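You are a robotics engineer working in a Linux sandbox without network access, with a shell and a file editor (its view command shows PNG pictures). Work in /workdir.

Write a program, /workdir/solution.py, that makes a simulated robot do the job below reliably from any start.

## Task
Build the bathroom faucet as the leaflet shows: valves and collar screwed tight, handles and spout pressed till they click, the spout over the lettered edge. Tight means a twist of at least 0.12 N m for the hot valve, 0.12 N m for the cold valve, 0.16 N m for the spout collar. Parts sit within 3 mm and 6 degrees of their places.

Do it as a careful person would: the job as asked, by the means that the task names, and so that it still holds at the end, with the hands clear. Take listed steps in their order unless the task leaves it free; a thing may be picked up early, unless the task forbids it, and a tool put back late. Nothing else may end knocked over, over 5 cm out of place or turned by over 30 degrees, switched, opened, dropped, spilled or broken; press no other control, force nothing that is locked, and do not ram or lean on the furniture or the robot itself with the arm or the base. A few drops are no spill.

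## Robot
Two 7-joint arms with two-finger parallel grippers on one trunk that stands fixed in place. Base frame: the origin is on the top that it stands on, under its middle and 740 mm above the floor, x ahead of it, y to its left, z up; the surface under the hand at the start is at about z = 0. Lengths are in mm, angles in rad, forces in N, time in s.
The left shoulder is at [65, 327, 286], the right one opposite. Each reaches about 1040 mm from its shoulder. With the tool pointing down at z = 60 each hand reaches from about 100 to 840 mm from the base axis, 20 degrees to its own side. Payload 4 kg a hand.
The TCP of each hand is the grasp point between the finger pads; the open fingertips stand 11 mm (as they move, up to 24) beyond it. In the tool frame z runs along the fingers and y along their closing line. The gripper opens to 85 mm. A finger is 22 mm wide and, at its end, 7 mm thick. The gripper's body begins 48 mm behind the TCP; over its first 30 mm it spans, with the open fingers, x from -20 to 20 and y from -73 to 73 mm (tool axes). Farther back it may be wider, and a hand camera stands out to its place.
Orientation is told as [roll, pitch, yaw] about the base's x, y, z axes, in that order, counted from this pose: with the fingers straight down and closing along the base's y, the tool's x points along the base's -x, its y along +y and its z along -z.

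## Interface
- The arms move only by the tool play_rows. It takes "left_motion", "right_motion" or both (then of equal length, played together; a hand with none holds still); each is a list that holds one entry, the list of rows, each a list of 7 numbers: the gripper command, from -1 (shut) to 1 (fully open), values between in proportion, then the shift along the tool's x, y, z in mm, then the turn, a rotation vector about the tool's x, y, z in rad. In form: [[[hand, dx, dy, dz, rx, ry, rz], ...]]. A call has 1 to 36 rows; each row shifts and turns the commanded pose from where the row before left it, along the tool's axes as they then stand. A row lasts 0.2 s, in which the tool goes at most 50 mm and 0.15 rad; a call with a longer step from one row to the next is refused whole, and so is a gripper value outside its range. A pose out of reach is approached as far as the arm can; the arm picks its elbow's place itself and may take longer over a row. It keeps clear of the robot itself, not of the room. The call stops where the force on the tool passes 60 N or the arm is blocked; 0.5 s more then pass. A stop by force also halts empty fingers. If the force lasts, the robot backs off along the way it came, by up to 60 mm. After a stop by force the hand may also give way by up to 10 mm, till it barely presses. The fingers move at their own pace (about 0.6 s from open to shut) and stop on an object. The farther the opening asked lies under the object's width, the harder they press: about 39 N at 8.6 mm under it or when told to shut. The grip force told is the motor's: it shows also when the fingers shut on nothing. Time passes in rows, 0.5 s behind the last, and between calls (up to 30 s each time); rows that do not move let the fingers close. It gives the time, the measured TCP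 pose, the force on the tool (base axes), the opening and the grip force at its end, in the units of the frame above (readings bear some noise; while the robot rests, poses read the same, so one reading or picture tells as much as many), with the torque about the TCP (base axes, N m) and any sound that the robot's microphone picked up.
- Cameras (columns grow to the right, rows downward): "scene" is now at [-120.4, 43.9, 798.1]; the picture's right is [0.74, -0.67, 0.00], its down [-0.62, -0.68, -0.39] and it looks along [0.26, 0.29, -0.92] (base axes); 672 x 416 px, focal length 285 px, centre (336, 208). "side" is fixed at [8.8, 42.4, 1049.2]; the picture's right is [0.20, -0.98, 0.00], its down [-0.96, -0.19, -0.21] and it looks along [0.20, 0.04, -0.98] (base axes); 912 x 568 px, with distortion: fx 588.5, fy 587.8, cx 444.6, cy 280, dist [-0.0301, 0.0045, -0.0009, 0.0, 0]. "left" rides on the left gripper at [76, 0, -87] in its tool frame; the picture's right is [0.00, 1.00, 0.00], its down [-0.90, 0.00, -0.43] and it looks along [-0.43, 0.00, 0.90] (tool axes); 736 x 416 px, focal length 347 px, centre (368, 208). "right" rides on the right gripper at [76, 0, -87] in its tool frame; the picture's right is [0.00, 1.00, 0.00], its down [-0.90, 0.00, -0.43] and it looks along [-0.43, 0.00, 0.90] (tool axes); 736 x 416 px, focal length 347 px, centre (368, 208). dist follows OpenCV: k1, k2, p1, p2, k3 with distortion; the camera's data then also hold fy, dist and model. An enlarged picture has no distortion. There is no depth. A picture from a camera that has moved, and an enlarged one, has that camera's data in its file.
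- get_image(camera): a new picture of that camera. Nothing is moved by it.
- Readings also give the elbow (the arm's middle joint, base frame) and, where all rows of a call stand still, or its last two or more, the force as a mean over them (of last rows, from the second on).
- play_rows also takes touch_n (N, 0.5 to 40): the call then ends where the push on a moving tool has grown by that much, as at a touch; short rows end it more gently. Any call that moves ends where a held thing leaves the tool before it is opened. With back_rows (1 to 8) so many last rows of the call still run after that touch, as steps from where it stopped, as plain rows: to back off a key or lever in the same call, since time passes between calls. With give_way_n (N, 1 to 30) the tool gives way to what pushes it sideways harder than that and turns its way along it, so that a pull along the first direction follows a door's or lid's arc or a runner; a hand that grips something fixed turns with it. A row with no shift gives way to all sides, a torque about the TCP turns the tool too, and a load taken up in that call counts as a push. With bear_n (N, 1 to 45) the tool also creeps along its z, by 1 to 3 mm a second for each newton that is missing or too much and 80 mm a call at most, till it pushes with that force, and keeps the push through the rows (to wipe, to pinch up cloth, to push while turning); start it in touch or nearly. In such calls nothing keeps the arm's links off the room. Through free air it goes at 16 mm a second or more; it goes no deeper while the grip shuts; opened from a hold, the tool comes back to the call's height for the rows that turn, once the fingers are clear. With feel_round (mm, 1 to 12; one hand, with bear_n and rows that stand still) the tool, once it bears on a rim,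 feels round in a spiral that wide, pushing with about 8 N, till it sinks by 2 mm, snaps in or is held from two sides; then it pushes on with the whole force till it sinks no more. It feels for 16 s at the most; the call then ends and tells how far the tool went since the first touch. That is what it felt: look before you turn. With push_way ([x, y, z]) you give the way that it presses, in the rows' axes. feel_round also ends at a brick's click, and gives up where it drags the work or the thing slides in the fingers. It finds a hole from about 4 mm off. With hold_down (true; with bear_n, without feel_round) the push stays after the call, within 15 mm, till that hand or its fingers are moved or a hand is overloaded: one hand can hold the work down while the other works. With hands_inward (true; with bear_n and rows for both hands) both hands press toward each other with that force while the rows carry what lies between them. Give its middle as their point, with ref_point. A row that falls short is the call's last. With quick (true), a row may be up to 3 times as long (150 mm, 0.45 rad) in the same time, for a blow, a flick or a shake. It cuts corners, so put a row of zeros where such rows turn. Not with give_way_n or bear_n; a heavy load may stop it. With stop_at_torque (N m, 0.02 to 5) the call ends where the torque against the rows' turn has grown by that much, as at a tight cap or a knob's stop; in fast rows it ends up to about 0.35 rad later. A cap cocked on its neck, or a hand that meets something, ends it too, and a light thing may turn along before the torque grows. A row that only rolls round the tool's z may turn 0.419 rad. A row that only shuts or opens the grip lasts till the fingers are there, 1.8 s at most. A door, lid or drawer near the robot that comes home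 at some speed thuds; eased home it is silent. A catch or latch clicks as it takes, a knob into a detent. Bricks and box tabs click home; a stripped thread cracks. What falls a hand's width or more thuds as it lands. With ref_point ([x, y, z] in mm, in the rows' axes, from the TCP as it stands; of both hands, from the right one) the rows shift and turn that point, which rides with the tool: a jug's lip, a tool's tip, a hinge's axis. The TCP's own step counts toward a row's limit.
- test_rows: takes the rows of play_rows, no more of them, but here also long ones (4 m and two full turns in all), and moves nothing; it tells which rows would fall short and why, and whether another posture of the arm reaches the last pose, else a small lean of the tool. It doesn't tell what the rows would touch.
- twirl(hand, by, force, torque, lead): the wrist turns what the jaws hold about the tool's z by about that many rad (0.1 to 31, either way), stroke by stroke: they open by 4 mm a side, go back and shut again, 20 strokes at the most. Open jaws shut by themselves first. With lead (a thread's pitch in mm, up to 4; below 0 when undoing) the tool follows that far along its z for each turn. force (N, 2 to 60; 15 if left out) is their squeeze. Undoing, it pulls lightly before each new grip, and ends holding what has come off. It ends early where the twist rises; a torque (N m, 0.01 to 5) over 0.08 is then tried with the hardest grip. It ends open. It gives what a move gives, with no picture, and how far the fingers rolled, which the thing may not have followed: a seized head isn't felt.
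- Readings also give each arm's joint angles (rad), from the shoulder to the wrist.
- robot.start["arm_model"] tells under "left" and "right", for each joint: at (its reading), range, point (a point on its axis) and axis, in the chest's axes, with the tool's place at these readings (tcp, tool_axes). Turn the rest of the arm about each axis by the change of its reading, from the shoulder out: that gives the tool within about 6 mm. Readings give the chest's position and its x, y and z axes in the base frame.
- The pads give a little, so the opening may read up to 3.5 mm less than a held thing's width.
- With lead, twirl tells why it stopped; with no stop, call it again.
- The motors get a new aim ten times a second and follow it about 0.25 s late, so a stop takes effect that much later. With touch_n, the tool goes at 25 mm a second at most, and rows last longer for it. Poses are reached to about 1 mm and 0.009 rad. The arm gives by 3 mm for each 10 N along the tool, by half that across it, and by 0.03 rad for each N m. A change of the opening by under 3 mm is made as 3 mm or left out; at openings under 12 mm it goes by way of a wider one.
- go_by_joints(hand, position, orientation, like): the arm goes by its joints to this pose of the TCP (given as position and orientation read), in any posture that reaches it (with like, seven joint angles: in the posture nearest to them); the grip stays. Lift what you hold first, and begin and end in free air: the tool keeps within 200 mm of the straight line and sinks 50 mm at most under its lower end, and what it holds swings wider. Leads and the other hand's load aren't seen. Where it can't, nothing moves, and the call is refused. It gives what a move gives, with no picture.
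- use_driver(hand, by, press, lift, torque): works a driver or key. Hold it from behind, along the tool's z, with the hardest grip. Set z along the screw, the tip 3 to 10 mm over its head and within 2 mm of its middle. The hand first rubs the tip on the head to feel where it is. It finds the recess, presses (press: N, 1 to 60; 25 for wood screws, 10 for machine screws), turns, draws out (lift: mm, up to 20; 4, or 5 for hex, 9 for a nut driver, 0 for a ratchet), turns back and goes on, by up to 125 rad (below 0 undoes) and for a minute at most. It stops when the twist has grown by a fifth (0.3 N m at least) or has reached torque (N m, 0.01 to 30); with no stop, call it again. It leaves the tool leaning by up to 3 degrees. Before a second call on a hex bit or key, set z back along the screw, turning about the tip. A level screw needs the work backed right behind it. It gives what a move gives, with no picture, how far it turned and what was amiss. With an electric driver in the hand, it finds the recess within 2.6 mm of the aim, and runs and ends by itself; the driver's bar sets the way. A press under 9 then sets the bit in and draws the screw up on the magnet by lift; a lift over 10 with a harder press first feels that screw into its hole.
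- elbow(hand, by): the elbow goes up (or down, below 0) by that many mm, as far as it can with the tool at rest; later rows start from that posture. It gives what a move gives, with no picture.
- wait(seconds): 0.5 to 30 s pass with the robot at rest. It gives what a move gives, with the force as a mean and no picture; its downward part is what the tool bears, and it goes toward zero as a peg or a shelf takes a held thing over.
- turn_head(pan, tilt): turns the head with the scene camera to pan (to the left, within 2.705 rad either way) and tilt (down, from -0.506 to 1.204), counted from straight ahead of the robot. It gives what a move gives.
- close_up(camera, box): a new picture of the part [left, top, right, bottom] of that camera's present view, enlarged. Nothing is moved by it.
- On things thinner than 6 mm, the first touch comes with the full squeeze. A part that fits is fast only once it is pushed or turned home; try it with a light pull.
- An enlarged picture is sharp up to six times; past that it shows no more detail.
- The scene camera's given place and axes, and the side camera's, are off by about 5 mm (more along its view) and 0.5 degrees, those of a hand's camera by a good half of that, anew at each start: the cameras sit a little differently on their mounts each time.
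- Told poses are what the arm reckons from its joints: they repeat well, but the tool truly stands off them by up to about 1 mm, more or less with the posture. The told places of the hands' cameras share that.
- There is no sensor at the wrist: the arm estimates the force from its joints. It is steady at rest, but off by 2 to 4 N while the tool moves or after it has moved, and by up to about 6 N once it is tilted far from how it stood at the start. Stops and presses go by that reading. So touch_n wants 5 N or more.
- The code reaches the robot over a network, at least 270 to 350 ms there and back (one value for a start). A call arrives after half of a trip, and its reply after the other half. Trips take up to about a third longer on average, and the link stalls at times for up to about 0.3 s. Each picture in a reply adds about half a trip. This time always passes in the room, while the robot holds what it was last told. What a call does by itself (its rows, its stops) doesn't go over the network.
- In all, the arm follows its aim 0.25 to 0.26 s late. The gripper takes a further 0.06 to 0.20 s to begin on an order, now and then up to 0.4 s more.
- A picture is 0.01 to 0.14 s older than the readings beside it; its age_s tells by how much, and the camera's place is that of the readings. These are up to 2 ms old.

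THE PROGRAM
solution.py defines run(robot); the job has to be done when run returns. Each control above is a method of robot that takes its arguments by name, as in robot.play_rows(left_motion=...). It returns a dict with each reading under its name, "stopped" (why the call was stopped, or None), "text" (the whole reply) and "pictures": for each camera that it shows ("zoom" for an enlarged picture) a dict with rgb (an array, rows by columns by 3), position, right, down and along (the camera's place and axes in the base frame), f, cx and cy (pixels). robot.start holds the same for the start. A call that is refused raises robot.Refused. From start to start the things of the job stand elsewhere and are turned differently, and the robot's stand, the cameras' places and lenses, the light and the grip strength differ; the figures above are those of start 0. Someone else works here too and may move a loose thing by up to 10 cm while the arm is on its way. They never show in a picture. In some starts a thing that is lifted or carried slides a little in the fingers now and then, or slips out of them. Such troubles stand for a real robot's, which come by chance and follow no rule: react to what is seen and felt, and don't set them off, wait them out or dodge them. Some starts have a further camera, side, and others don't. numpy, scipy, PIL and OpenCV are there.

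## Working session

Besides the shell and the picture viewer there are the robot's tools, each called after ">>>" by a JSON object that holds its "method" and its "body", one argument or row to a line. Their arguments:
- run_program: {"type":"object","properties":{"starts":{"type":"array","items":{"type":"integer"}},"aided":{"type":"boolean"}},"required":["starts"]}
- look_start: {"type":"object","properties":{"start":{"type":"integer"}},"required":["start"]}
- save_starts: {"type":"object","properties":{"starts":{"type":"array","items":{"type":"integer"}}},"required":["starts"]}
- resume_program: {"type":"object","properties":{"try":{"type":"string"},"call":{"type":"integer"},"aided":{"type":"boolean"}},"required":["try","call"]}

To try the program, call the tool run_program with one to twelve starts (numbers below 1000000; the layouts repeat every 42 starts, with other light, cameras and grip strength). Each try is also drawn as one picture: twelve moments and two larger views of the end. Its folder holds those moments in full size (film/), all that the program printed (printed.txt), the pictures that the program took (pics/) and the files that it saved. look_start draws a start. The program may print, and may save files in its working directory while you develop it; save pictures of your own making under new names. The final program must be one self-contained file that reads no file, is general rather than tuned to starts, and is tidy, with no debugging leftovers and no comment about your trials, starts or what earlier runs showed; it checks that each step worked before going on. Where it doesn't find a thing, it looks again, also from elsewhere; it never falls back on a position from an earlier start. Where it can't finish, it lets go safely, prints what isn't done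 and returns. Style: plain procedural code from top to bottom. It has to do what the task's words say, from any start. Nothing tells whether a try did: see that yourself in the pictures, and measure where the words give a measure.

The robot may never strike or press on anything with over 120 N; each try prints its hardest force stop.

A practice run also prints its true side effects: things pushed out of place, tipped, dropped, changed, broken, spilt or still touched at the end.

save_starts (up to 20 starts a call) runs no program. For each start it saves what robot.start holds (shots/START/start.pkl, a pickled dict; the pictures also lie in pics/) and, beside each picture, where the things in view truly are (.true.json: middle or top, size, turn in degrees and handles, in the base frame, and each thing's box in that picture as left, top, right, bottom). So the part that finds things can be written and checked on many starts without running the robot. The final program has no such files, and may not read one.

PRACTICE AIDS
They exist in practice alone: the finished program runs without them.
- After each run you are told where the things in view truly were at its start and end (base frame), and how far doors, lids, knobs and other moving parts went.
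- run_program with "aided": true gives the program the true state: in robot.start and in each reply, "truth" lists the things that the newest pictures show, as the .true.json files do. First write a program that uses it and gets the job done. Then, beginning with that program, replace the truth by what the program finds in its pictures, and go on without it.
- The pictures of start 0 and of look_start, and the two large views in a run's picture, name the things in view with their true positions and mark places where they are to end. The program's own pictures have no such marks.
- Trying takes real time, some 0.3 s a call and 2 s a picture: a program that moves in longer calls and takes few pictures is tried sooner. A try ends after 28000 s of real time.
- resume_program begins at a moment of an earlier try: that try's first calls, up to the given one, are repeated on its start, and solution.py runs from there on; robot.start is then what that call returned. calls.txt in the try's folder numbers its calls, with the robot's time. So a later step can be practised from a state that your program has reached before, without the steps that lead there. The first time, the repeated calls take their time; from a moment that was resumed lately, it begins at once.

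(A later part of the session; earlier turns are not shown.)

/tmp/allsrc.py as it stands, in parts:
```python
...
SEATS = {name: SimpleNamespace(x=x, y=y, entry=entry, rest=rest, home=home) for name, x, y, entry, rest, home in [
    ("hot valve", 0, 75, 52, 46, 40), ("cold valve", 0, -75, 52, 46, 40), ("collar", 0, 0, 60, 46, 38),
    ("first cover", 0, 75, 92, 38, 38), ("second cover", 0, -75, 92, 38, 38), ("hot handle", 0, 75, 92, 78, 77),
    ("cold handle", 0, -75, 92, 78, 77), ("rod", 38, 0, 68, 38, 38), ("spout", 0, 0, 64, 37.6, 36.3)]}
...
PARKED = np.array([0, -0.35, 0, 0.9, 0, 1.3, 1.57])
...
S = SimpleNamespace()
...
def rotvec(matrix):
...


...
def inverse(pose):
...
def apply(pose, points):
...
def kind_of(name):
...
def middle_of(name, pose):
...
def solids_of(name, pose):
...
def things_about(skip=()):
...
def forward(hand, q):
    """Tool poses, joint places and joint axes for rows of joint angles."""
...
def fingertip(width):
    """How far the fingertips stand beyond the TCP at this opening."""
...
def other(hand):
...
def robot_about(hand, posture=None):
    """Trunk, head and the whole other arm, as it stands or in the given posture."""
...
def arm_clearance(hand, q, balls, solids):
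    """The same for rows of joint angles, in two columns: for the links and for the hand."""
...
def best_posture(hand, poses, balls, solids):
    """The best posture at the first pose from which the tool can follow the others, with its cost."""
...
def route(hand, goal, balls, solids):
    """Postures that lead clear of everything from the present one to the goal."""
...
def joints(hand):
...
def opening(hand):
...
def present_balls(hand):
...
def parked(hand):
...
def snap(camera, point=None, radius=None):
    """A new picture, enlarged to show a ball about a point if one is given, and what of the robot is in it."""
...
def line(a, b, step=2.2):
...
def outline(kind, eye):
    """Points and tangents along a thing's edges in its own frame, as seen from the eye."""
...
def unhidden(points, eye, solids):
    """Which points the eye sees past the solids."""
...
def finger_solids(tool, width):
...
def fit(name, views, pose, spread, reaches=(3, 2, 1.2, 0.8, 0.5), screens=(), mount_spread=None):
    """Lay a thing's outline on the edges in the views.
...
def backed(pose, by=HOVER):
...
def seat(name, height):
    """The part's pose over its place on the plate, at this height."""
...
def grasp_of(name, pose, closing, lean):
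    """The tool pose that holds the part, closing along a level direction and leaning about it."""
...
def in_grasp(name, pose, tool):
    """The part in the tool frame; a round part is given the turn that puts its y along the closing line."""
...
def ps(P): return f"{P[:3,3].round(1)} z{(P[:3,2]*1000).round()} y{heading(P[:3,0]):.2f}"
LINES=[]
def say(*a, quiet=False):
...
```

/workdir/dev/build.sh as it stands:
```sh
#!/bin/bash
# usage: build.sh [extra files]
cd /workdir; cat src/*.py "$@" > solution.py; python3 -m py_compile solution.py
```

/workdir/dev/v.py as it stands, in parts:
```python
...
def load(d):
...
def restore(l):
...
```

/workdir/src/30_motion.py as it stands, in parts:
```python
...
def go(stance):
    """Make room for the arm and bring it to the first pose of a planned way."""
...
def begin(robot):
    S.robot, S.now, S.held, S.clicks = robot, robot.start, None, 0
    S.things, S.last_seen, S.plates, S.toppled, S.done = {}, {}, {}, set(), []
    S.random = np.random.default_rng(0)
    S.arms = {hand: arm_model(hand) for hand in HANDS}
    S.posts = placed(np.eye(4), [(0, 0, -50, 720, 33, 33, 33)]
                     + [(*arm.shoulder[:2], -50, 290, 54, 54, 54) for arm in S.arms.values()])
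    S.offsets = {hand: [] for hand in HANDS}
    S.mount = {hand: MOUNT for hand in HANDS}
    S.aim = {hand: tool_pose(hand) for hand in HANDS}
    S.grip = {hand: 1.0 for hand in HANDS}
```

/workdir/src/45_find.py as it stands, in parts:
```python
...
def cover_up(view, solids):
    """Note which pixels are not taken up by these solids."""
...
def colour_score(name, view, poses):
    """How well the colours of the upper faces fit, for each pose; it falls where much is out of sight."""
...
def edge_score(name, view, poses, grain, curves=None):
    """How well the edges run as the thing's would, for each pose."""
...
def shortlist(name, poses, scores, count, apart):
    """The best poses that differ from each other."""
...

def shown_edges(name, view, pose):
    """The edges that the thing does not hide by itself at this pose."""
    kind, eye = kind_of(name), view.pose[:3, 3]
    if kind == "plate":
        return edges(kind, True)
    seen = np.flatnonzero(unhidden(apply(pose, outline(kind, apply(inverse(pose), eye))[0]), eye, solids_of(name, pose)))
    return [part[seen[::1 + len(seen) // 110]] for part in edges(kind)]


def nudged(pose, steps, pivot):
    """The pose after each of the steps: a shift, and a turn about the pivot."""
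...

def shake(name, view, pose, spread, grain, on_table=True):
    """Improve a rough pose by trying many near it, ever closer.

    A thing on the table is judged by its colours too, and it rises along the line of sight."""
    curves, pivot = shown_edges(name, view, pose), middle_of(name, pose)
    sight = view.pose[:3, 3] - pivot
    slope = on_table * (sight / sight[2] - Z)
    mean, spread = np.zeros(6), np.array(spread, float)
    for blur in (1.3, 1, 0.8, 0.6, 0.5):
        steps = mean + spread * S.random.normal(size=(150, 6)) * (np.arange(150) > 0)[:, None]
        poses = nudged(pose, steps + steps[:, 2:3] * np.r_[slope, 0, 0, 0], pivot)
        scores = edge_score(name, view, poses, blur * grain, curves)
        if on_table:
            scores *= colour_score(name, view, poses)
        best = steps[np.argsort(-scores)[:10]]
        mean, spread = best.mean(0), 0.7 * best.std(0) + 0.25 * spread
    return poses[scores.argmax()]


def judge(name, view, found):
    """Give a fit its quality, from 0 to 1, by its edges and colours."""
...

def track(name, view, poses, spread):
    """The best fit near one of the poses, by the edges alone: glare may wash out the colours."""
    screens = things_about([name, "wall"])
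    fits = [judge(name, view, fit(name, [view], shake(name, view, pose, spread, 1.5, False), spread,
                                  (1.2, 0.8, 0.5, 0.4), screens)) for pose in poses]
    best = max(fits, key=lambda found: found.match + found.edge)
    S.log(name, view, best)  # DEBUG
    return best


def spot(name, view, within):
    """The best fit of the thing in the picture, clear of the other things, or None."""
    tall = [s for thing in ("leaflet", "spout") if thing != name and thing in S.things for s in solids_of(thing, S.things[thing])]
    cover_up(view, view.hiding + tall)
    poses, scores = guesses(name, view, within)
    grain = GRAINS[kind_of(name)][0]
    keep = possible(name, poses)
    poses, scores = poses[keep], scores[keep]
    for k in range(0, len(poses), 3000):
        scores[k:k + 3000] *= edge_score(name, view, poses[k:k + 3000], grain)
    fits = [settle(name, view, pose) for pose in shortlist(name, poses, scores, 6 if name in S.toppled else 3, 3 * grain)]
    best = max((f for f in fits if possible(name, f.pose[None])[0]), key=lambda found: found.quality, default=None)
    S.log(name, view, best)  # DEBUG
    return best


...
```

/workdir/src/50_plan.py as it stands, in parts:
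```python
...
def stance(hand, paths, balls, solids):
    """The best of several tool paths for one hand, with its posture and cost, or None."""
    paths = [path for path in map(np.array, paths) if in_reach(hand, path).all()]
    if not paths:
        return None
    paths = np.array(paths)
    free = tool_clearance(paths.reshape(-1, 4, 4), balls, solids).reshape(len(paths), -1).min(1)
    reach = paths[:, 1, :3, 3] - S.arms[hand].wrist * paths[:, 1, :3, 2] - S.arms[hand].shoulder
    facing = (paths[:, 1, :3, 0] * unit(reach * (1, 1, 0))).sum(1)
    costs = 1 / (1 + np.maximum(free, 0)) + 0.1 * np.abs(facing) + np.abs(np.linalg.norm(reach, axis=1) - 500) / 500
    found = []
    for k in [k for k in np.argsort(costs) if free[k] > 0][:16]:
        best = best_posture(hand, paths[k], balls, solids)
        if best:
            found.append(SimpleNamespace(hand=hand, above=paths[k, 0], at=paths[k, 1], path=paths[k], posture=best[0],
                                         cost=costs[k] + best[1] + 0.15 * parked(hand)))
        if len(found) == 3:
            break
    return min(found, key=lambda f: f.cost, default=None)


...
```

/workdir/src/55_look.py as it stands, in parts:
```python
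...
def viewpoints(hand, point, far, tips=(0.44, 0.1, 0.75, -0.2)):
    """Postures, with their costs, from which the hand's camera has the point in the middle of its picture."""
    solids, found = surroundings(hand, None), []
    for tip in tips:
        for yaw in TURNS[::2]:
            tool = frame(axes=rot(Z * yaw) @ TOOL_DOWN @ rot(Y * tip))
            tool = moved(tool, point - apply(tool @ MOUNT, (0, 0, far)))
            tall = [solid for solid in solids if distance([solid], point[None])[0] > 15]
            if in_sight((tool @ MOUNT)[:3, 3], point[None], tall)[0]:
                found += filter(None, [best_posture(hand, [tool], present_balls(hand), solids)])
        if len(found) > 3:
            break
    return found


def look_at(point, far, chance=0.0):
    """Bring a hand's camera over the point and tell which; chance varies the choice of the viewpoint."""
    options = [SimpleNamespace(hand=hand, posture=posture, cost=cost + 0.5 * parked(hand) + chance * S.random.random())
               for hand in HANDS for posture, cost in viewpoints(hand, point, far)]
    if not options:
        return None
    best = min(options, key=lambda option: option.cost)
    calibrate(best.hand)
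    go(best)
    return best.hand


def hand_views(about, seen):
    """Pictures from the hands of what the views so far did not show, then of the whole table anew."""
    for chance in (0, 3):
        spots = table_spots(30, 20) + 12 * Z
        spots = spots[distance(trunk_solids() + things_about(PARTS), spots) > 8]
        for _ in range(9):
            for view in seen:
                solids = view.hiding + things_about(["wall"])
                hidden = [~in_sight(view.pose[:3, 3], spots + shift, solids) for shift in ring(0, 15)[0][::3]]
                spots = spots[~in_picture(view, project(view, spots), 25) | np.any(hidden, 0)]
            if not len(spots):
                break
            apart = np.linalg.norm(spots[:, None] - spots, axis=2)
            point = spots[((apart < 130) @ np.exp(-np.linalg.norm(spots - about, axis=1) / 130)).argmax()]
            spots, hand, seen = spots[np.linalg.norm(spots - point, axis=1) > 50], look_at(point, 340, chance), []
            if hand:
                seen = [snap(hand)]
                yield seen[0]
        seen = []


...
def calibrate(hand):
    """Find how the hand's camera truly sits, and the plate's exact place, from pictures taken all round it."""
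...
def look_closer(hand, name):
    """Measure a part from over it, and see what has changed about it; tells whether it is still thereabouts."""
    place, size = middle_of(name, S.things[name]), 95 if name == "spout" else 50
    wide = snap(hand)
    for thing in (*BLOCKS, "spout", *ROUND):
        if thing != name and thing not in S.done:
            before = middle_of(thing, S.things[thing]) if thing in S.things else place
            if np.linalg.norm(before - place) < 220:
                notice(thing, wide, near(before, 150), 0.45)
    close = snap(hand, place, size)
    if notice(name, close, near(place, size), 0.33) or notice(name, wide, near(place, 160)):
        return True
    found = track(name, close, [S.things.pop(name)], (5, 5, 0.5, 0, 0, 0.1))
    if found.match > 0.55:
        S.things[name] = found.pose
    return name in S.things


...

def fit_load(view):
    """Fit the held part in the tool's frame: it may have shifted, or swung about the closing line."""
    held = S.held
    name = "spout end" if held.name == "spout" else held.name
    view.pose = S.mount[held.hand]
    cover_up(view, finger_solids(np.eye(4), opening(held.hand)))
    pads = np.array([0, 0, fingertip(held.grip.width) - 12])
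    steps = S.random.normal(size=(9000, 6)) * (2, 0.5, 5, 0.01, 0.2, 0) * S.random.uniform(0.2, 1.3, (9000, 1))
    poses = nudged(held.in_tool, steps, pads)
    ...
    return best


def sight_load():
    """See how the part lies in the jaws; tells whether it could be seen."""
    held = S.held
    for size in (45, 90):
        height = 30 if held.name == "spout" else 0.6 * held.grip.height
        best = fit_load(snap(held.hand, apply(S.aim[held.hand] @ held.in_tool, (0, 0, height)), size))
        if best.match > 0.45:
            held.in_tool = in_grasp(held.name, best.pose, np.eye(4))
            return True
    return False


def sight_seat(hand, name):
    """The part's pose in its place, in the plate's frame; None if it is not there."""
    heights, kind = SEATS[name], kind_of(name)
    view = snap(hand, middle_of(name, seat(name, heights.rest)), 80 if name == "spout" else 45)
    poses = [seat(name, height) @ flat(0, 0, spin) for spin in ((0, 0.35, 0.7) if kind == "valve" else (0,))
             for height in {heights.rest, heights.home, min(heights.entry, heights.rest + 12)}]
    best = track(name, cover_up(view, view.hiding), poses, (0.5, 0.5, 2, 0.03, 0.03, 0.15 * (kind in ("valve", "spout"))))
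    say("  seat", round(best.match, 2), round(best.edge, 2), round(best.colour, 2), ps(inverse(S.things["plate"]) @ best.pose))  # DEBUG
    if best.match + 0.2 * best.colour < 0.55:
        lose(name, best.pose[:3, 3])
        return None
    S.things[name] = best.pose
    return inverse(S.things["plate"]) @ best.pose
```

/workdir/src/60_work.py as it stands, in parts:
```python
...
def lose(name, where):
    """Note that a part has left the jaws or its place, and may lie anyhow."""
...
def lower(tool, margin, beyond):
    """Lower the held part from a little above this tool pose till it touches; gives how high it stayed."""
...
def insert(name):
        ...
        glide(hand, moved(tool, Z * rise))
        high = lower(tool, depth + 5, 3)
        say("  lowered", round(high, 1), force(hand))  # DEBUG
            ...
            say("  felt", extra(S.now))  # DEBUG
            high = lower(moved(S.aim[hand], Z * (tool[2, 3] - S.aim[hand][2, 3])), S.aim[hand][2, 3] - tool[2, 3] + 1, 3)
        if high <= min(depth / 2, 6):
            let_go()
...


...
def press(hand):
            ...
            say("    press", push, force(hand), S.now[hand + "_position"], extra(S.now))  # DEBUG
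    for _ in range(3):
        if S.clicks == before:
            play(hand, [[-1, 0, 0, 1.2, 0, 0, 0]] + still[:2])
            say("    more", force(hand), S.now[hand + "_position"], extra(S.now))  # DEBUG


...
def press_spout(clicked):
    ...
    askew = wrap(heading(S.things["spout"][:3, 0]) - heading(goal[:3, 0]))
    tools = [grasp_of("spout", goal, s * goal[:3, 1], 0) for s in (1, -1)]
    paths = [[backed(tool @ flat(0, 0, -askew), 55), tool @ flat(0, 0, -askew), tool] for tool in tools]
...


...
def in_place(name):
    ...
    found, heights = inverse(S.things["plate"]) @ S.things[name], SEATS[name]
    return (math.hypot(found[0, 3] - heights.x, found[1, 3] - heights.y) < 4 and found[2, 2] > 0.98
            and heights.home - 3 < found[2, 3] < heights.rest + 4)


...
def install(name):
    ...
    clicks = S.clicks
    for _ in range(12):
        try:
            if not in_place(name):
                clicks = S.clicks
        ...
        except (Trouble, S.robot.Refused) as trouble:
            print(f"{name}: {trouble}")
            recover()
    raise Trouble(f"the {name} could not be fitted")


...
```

```bash
cd /workdir && python3 - <<'E'
p='src/45_find.py'; s=open(p).read()
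old=s[s.index('def track('):s.index('def spot(')]
new='''def track(name, view, pose, spread, pivot, screens=()):
    """The best fit near a known pose, by the edges alone: glare may wash out the colours."""
    poses = nudged(pose, S.random.normal(size=(8000, 6)) * spread * S.random.uniform(0.2, 1.3, (8000, 1)), pivot)
    scores = edge_score(name, view, poses, 0.9, shown_edges(name, view, pose, screens))
    spread = np.minimum(spread, (1.5, 1.5, 2.5, 0.04, 0.04, 0.03))
    fits = [fit(name, [view], each, spread, (1, 0.8, 0.6, 0.5, 0.4), screens)
            for each in [pose] + shortlist(name, poses, scores, 12, 2)]
    best = max(fits, key=lambda found: found.match + 0.04 * (found is fits[0]))
    S.log(name, view, judge(name, view, best))  # DEBUG
    say("    track", name, np.array([f.match for f in fits[:6]]), round(best.match, 2), best.pose[:3, 3] - pose[:3, 3], rotvec(best.pose[:3, :3] @ pose[:3, :3].T))  # DEBUG
    return best


'''
s=s.replace(old,new)
s=s.replace('def shown_edges(name, view, pose):\n    """The edges that the thing does not hide by itself at this pose."""','def shown_edges(name, view, pose, screens=()):\n    """The edges that neither the thing itself nor the screens hide at this pose."""')
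s=s.replace("    seen = np.flatnonzero(unhidden(apply(pose, outline(kind, apply(inverse(pose), eye))[0]), eye, solids_of(name, pose)))\n","    points = apply(pose, outline(kind, apply(inverse(pose), eye))[0])\n    seen = np.flatnonzero(unhidden(points, eye, [*solids_of(name, pose), *screens]))\n")
s=s.replace('''def shake(name, view, pose, spread, grain, on_table=True):
    """Improve a rough pose by trying many near it, ever closer.

    A thing on the table is judged by its colours too, and it rises along the line of sight."""''','''def shake(name, view, pose, spread, grain):
    """Improve a rough pose by trying many near it, ever closer; it rises along the line of sight."""''')
s=s.replace("slope = on_table * (sight / sight[2] - Z)","slope = sight / sight[2] - Z")
s=s.replace('''        scores = edge_score(name, view, poses, blur * grain, curves)
        if on_table:
            scores *= colour_score(name, view, poses)
''','''        scores = edge_score(name, view, poses, blur * grain, curves) * colour_score(name, view, poses)
''')
open(p,'w').write(s)

p='src/55_look.py'; s=open(p).read()
s=s.replace('''    found = track(name, close, [S.things.pop(name)], (5, 5, 0.5, 0, 0, 0.1))
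    if found.match > 0.55:''','''    pose = S.things.pop(name)
    found = track(name, close, pose, (4, 4, 0.5, 0, 0, 0.05), place, things_about(["wall"]))
    if found.match > 0.6:''')
old=s[s.index('def fit_load('):]
new='''def sight_load():
    """See how the part lies in the jaws: it may have shifted, or swung about the closing line."""
    held = S.held
    name, height = ("spout end", 30) if held.name == "spout" else (held.name, 0.6 * held.grip.height)
    pads = np.array([0, 0, fingertip(held.grip.width) - 12])
    for size in (45, 90):
        view = snap(held.hand, apply(S.aim[held.hand] @ held.in_tool, (0, 0, height)), size)
        view.pose = S.mount[held.hand]
        cover_up(view, finger_solids(np.eye(4), opening(held.hand)))
        best = track(name, view, held.in_tool, (2, 0.5, 5, 0.015, 0.2, 0), pads)
        if best.match > 0.5:
            held.in_tool = in_grasp(held.name, best.pose, np.eye(4))
            return


def seated(name, view):
    """Note the part's pose if the picture shows it standing in its place."""
    heights, kind = SEATS[name], kind_of(name)
    pose = seat(name, (heights.rest + heights.home) / 2)
    spread = (0.5, 0.5, 1 + (heights.rest - heights.home) / 2, 0.008, 0.008, {"valve": 0.5, "spout": 0.15}.get(kind, 0))
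    best = track(name, cover_up(view, view.hiding), pose, spread, pose[:3, 3], things_about([name, "wall"]))
    say("  seat", round(best.match, 2), round(best.edge, 2), round(best.colour, 2), ps(inverse(S.things["plate"]) @ best.pose))  # DEBUG
    if best.match < (0.35 if name == "spout" else 0.55):
        return False
    S.things[name] = best.pose
    return True


def sight_seat(hand, name):
    """The part's pose in the plate's frame, seen from here or else from other sides; None if it is not in its place."""
    point = middle_of(name, seat(name, SEATS[name].rest))
    for _ in range(3):
        if hand and seated(name, snap(hand, point, 80 if name == "spout" else 45)):
            return inverse(S.things["plate"]) @ S.things[name]
        hand = look_at(point, 230, 3)
    lose(name, point)
    return None
'''
s=s.replace(old,new)
s=s.replace('''    for _ in range(3):
        if hand and seated(name, snap(hand, point, 80 if name == "spout" else 45)):
            return inverse(S.things["plate"]) @ S.things[name]
        hand = look_at(point, 230, 3)
''','''    for hand in itertools.chain([hand], (look_at(point, 230, 3) for _ in range(3))):
        if hand and seated(name, snap(hand, point, 80 if name == "spout" else 45)):
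            return inverse(S.things["plate"]) @ S.things[name]
''')
open(p,'w').write(s)

p='src/60_work.py'; s=open(p).read()
s=s.replace("high = lower(tool, depth + 5, 3)","high = lower(tool, depth + 5, 8)")
s=s.replace("S.aim[hand][2, 3] - tool[2, 3] + 1, 3)","S.aim[hand][2, 3] - tool[2, 3] + 1, 8)")
s=s.replace("        if high <= min(depth / 2, 6):","        if -6 < high <= min(depth / 2, 6):")
s=s.replace('''tools = [grasp_of("spout", goal, s * goal[:3, 1], 0) for s in (1, -1)]''','''tools = [backed(grasp_of("spout", goal, s * goal[:3, 1], 0), 16) for s in (1, -1)]''')
s=s.replace("math.hypot(found[0, 3] - heights.x, found[1, 3] - heights.y) < 4 and found[2, 2] > 0.98","math.hypot(found[0, 3] - heights.x, found[1, 3] - heights.y) < 5 and found[2, 2] > 0.98")
open(p,'w').write(s)
E
cat > dev/k6.py <<'E'
from v import *
# seat checks: true ones and, with other names, false ones
for d in sys.argv[1:]:
    V,F=load(d); lines=open(glob.glob(f'/workdir/runs/{d}*')[0]+'/say.txt').read().split('\n'); n=None; done=0
    for x in lines:
        if ' view ' in x: n=int(x.split()[2])
        if '  seat' in x:
            name=[f for f in F if f['n']==n][-1]['name']; v=restore(V[n]); S.things.pop(name,None); seated(name,v); o=LINES[-1][3:75]
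            nxt={'hot valve':'first cover','cold valve':'second cover','first cover':'hot handle','second cover':'cold handle','collar':'spout','rod':'spout'}.get(name)
            if nxt: seated(nxt,v); o+=' | absent '+nxt+LINES[-1][8:24]
            print(n,name,o)
E
cd dev;OMP_NUM_THREADS=1 python3 k6.py 021_start8 021_start11 | head -50
```

```text
26 hot valve  seat 0.81 0.57 0.92 [-0.6 76.8 45.9] z[ -12.   18. 1000.] y-0.29 | absent first cover 0.26 0.08 0.01 
28 hot valve  seat 0.79 0.60 0.95 [ 0.  74.6 39.2] z[  -2.    3. 1000.] y-0.23 | absent first cover 0.15 0.19 0.17 
30 hot valve  seat 0.78 0.59 0.95 [-0.1 75.1 40.3] z[  -2.    3. 1000.] y-0.25 | absent first cover 0.12 0.08 0.37 
32 hot valve  seat 0.79 0.60 0.92 [-0.6 75.5 41.7] z[ -18.    2. 1000.] y-0.24 | absent first cover 0.17 0.20 0.25 
37 cold valve  seat 0.86 0.66 0.92 [ -0.1 -74.7  46.4] z[  -9.   -3. 1000.] y0.50 | absent second cover 0.1 -0.06 0.00 
39 cold valve  seat 0.77 0.73 0.92 [ -0.4 -75.1  40.2] z[  -2.   -1. 1000.] y0.07 | absent second cover 0.19 0.21 0.33 
44 collar  seat 0.73 0.71 1.00 [ 0.2 -0.1 45.5] z[  -3.   -8. 1000.] y-0.00 | absent spout 0.14 0.03 0.00 
46 collar  seat 0.77 0.89 0.76 [ 0.2  0.1 37.9] z[  -3.  -14. 1000.] y-0.00 | absent spout 0.13 0.15 0.00 
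51 first cover  seat 0.86 0.67 0.91 [ 0.1 74.7 38.3] z[   2.   -2. 1000.] y0.00 | absent hot handle 0.35 0.30 0.20 
56 second cover  seat 0.89 0.75 0.92 [  0.3 -74.7  37.7] z[  -2.    2. 1000.] y0.00 | absent cold handle 0.34 0.09 0.42 
61 hot handle  seat 0.85 0.83 1.00 [ 0.1 75.2 77.3] z[   0.    0. 1000.] y-0.00
63 hot handle  seat 0.85 0.85 1.00 [ 0.  75.  76.5] z[   1.   -0. 1000.] y0.00
68 cold handle  seat 0.87 0.81 1.00 [ -0.3 -74.9  77.3] z[   8.    2. 1000.] y-0.00
70 cold handle  seat 0.87 0.82 1.00 [ -0.  -74.6  76. ] z[  -8.    1. 1000.] y0.00
75 rod  seat 0.8 0.44 1.00 [38.2 -0.1 37.5] z[   1.   -1. 1000.] y0.00 | absent spout 0.09 0.14 0.00 
80 rod  seat 0.87 0.46 1.00 [38.2  0.3 37.9] z[   2.    1. 1000.] y-0.00 | absent spout 0.10 0.13 0.00 
91 spout  seat 0.17 0.15 0.00 [-0.3 -0.6 39.1] z[   2.    9. 1000.] y2.60
113 spout  seat 0.53 0.20 0.21 [-0.1 -0.6 37.5] z[ -21.    1. 1000.] y-3.13
19 hot valve  seat 0.77 0.47 0.80 [-0.  74.7 46.6] z[   5.    4. 1000.] y0.17 | absent first cover 0.28 0.08 0.48 
21 hot valve  seat 0.82 0.59 0.93 [ 0.1 75.1 40.2] z[ -13.    1. 1000.] y0.16 | absent first cover 0.16 0.17 0.33 
28 cold valve  seat 0.73 0.51 0.58 [  0.3 -75.1  45.8] z[  -3.   -2. 1000.] y-0.50 | absent second cover 0.21 0.11 0.75 
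30 cold valve  seat 0.78 0.67 0.92 [ -0.7 -74.7  40.7] z[   3.    6. 1000.] y0.55 | absent second cover 0.17 0.24 0.33 
35 collar  seat 0.75 0.87 0.96 [ 0.3  0.  46.3] z[  -7.   -1. 1000.] y-0.00 | absent spout 0.07 0.11 0.00 
37 collar  seat 0.75 0.85 1.00 [-0.1 -0.3 38.7] z[  -2.   -2. 1000.] y-0.00 | absent spout 0.12 0.11 0.00 
42 first cover  seat 0.9 0.75 0.95 [ 0.4 75.2 37.3] z[   2.    1. 1000.] y-0.00 | absent hot handle 0.25 0.10 0.33 
47 second cover  seat 0.87 0.66 0.83 [  0.3 -75.   37.6] z[   0.    1. 1000.] y-0.00 | absent cold handle 0.27 0.24 0.42 
52 hot handle  seat 0.94 0.84 1.00 [ 0.3 75.  78.1] z[  -7.    7. 1000.] y0.00
54 hot handle  seat 0.84 0.87 1.00 [-0.2 75.  76.9] z[   1.    0. 1000.] y-0.00
59 cold handle  seat 0.85 0.82 1.00 [  0.3 -74.2  77.3] z[ -12.   -6. 1000.] y-0.00
61 cold handle  seat 0.87 0.83 0.93 [  0.7 -75.4  77.8] z[ -20.   19. 1000.] y0.00
66 rod  seat 0.77 0.42 1.00 [38.   0.  38.1] z[   1.    0. 1000.] y-0.00 | absent spout 0.06 0.12 0.00 
71 rod  seat 0.86 0.41 1.00 [38.8 -0.1 37.6] z[ -13.    5. 1000.] y0.00 | absent spout 0.10 0.08 0.00 
```

```bash
cd /workdir/dev && cat > k7.py <<'E'
from v import *
V,F=load('021_start8')
for k in range(126,len(V)):
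    if V[k]['tag']=='scene': continue
    v=restore(V[k]); h=V[k]['tag']
    goal=np.r_[PARKED[:6], math.copysign(PARKED[6], joints(h)[6])]; sol=things_about()+robot_about(h)
    try: r=len(route(h,goal,present_balls(h),sol))
    except Trouble: r='FAIL'
    print(k,h,round(V[k]['clock']),joints(h),forward(h,joints(h))[0][0][:3,3],arm_clearance(h,np.array([joints(h)]),present_balls(h),sol),r,parked(other(h)))
E
OMP_NUM_THREADS=1 python3 k7.py; tail -25 ../runs/021_start8/calls.txt | tr '\n' ';'
```

```text
126 left 1299 [-0.8   0.14  0.04  2.05  0.13  1.38 -2.88] [158.36 498.31 240.81] [[34. 38.]] 1 True
127 left 1303 [-0.77  0.41  0.07  1.66  0.11  1.49 -2.86] [248.45 588.54 241.1 ] [[34. 38.]] 1 True
128 left 1320 [ 1.92 -0.38 -0.04  2.47  0.24  0.66 -0.55] [ 11.8   92.83 240.07] [[34.    7.67]] 2 True
129 left 1357 [0.67 0.36 0.01 1.78 0.08 1.2  0.36] [354.02 130.27 208.29] [[34. 38.]] 1 True
130 left 1357 [0.67 0.36 0.01 1.78 0.08 1.2  0.36] [354.02 130.27 208.29] [[34. 38.]] 1 True
141 left 1395 [-1.51  0.09  0.1   2.11 -0.21  1.35  2.76] [116.22 509.14 240.55] [[34. 38.]] 1 True
142 left 1398 [-1.79  0.31  0.05  1.82 -0.33  1.35  2.49] [ 75.2  648.24 240.2 ] [[34. 38.]] 1 True
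143 left 1406 [-0.03 -0.19 -0.94  2.29 -0.66  1.13  2.05] [ 38.1   78.09 240.74] [[34.   8.2]] 2 True
144 left 1416 [ 1.03  0.55 -0.55  1.52 -0.1   1.38  2.15] [ 37.64 -72.39 241.82] [[34.    2.61]] 1 True
145 left 1422 [ 1.23  0.45  0.    1.59 -0.29  1.45  2.52] [ 98.53 -41.9  240.72] [[22.33 21.72]] 1 True
146 left 1427 [ 0.88  0.13  0.07  2.06 -0.13  1.38  2.91] [158.31 167.07 240.42] [[34. 38.]] 1 True
147 left 1432 [ 0.12  0.64  0.01  1.27 -0.26  1.6   2.54] [488.35 199.21 240.93] [[34. 38.]] 1 True
148 right 1453 [ 0.86  0.61 -0.09  1.33 -0.3   1.48  2.27] [252.8   92.5  240.27] [[34. 38.]] 1 True
149 right 1466 [ 1.08  0.84 -0.01  0.88  0.26  1.06 -0.64] [464.64 288.21 240.79] [[31.3 38. ]] 1 True
150 left 1481 [-1.75 -0.33  0.72  2.4  -0.22  1.16  2.01] [ 15.67 466.83 240.45] [[21.    3.54]] 2 True
151 right 1495 [ 1.12  0.08 -0.14  2.12  0.56  0.88 -1.61] [281.05 -56.6  240.25] [[34. 38.]] 1 True
152 left 1509 [-0.63  0.01  0.39  2.19  0.02  0.5  -0.04] [265.26 666.89 241.06] [[34. 38.]] 1 True
153 left 1520 [-1.55 -0.02  0.86  2.22  0.15  1.36 -2.89] [-63.52 389.01 240.71] [[34.   33.85]] 1 True
541 1438.7 s go_by_joints;542 1446.1 s go_by_joints;543 1452.6 s go_by_joints;544 1452.9 s get_image;545 1465.8 s go_by_joints;546 1466.2 s get_image;547 1472.0 s go_by_joints;548 1474.5 s go_by_joints;549 1477.9 s go_by_joints;550 1481.1 s go_by_joints;551 1481.5 s get_image;552 1486.5 s go_by_joints;553 1489.8 s go_by_joints;554 1492.6 s go_by_joints;555 1495.2 s go_by_joints;556 1495.5 s get_image;557 1500.0 s go_by_joints;558 1502.5 s go_by_joints;559 1506.0 s go_by_joints;560 1509.3 s go_by_joints;561 1509.6 s get_image;562 1520.1 s go_by_joints;563 1520.4 s get_image;564 1524.2 s go_by_joints;565 1527.1 s go_by_joints;
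```

```bash
cd /workdir && python3 - <<'E'
p='src/55_look.py'; s=open(p).read()
old=s[s.index('    if not options:\n        return None\n    best = min(options'):s.index('def hand_views')]
new='''    for option in sorted(options, key=lambda option: option.cost)[:4]:
        with contextlib.suppress(Trouble):
            calibrate(option.hand)
            go(option)
            return option.hand
    return None


'''
s=s.replace(old,new)
s=s.replace("found += filter(None, [best_posture(hand, [tool], present_balls(hand), solids)])","found += filter(None, [best_posture(hand, [tool], present_balls(hand) + (0, 0, 0, 10), solids)])")
s=s.replace("cost=cost + 0.5 * parked(hand) + chance * S.random.random())","cost=cost + 0.5 * parked(hand) + (chance + S.chance) * S.random.random())")
open(p,'w').write(s)
p='src/50_plan.py'; s=open(p).read()
s=s.replace("    found = []\n    for k in [k for k in np.argsort(costs)","    costs += S.chance * S.random.random(len(costs))\n    found = []\n    for k in [k for k in np.argsort(costs)")
s=s.replace("cost=costs[k] + best[1] + 0.15 * parked(hand)))","cost=costs[k] + best[1] + 0.15 * parked(hand) + S.chance * S.random.random()))")
open(p,'w').write(s)
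p='src/30_motion.py'; s=open(p).read()
s=s.replace("S.robot, S.now, S.held, S.clicks = robot, robot.start, None, 0","S.robot, S.now, S.held, S.clicks, S.chance = robot, robot.start, None, 0, 0")
open(p,'w').write(s)
p='src/60_work.py'; s=open(p).read()
s=s.replace('''    for _ in range(12):
        try:
''','''    for attempt in range(14):
        S.chance = min(0.4 * max(attempt - 1, 0), 2)
        try:
''').replace('''            print(f"{name}: {trouble}")
''','''            print(f"{name}: {trouble}")
            say("TROUBLE", name, trouble)  # DEBUG
''')
open(p,'w').write(s)
E
dev/build.sh dev/dbg.py
```

```text
(no output)
```

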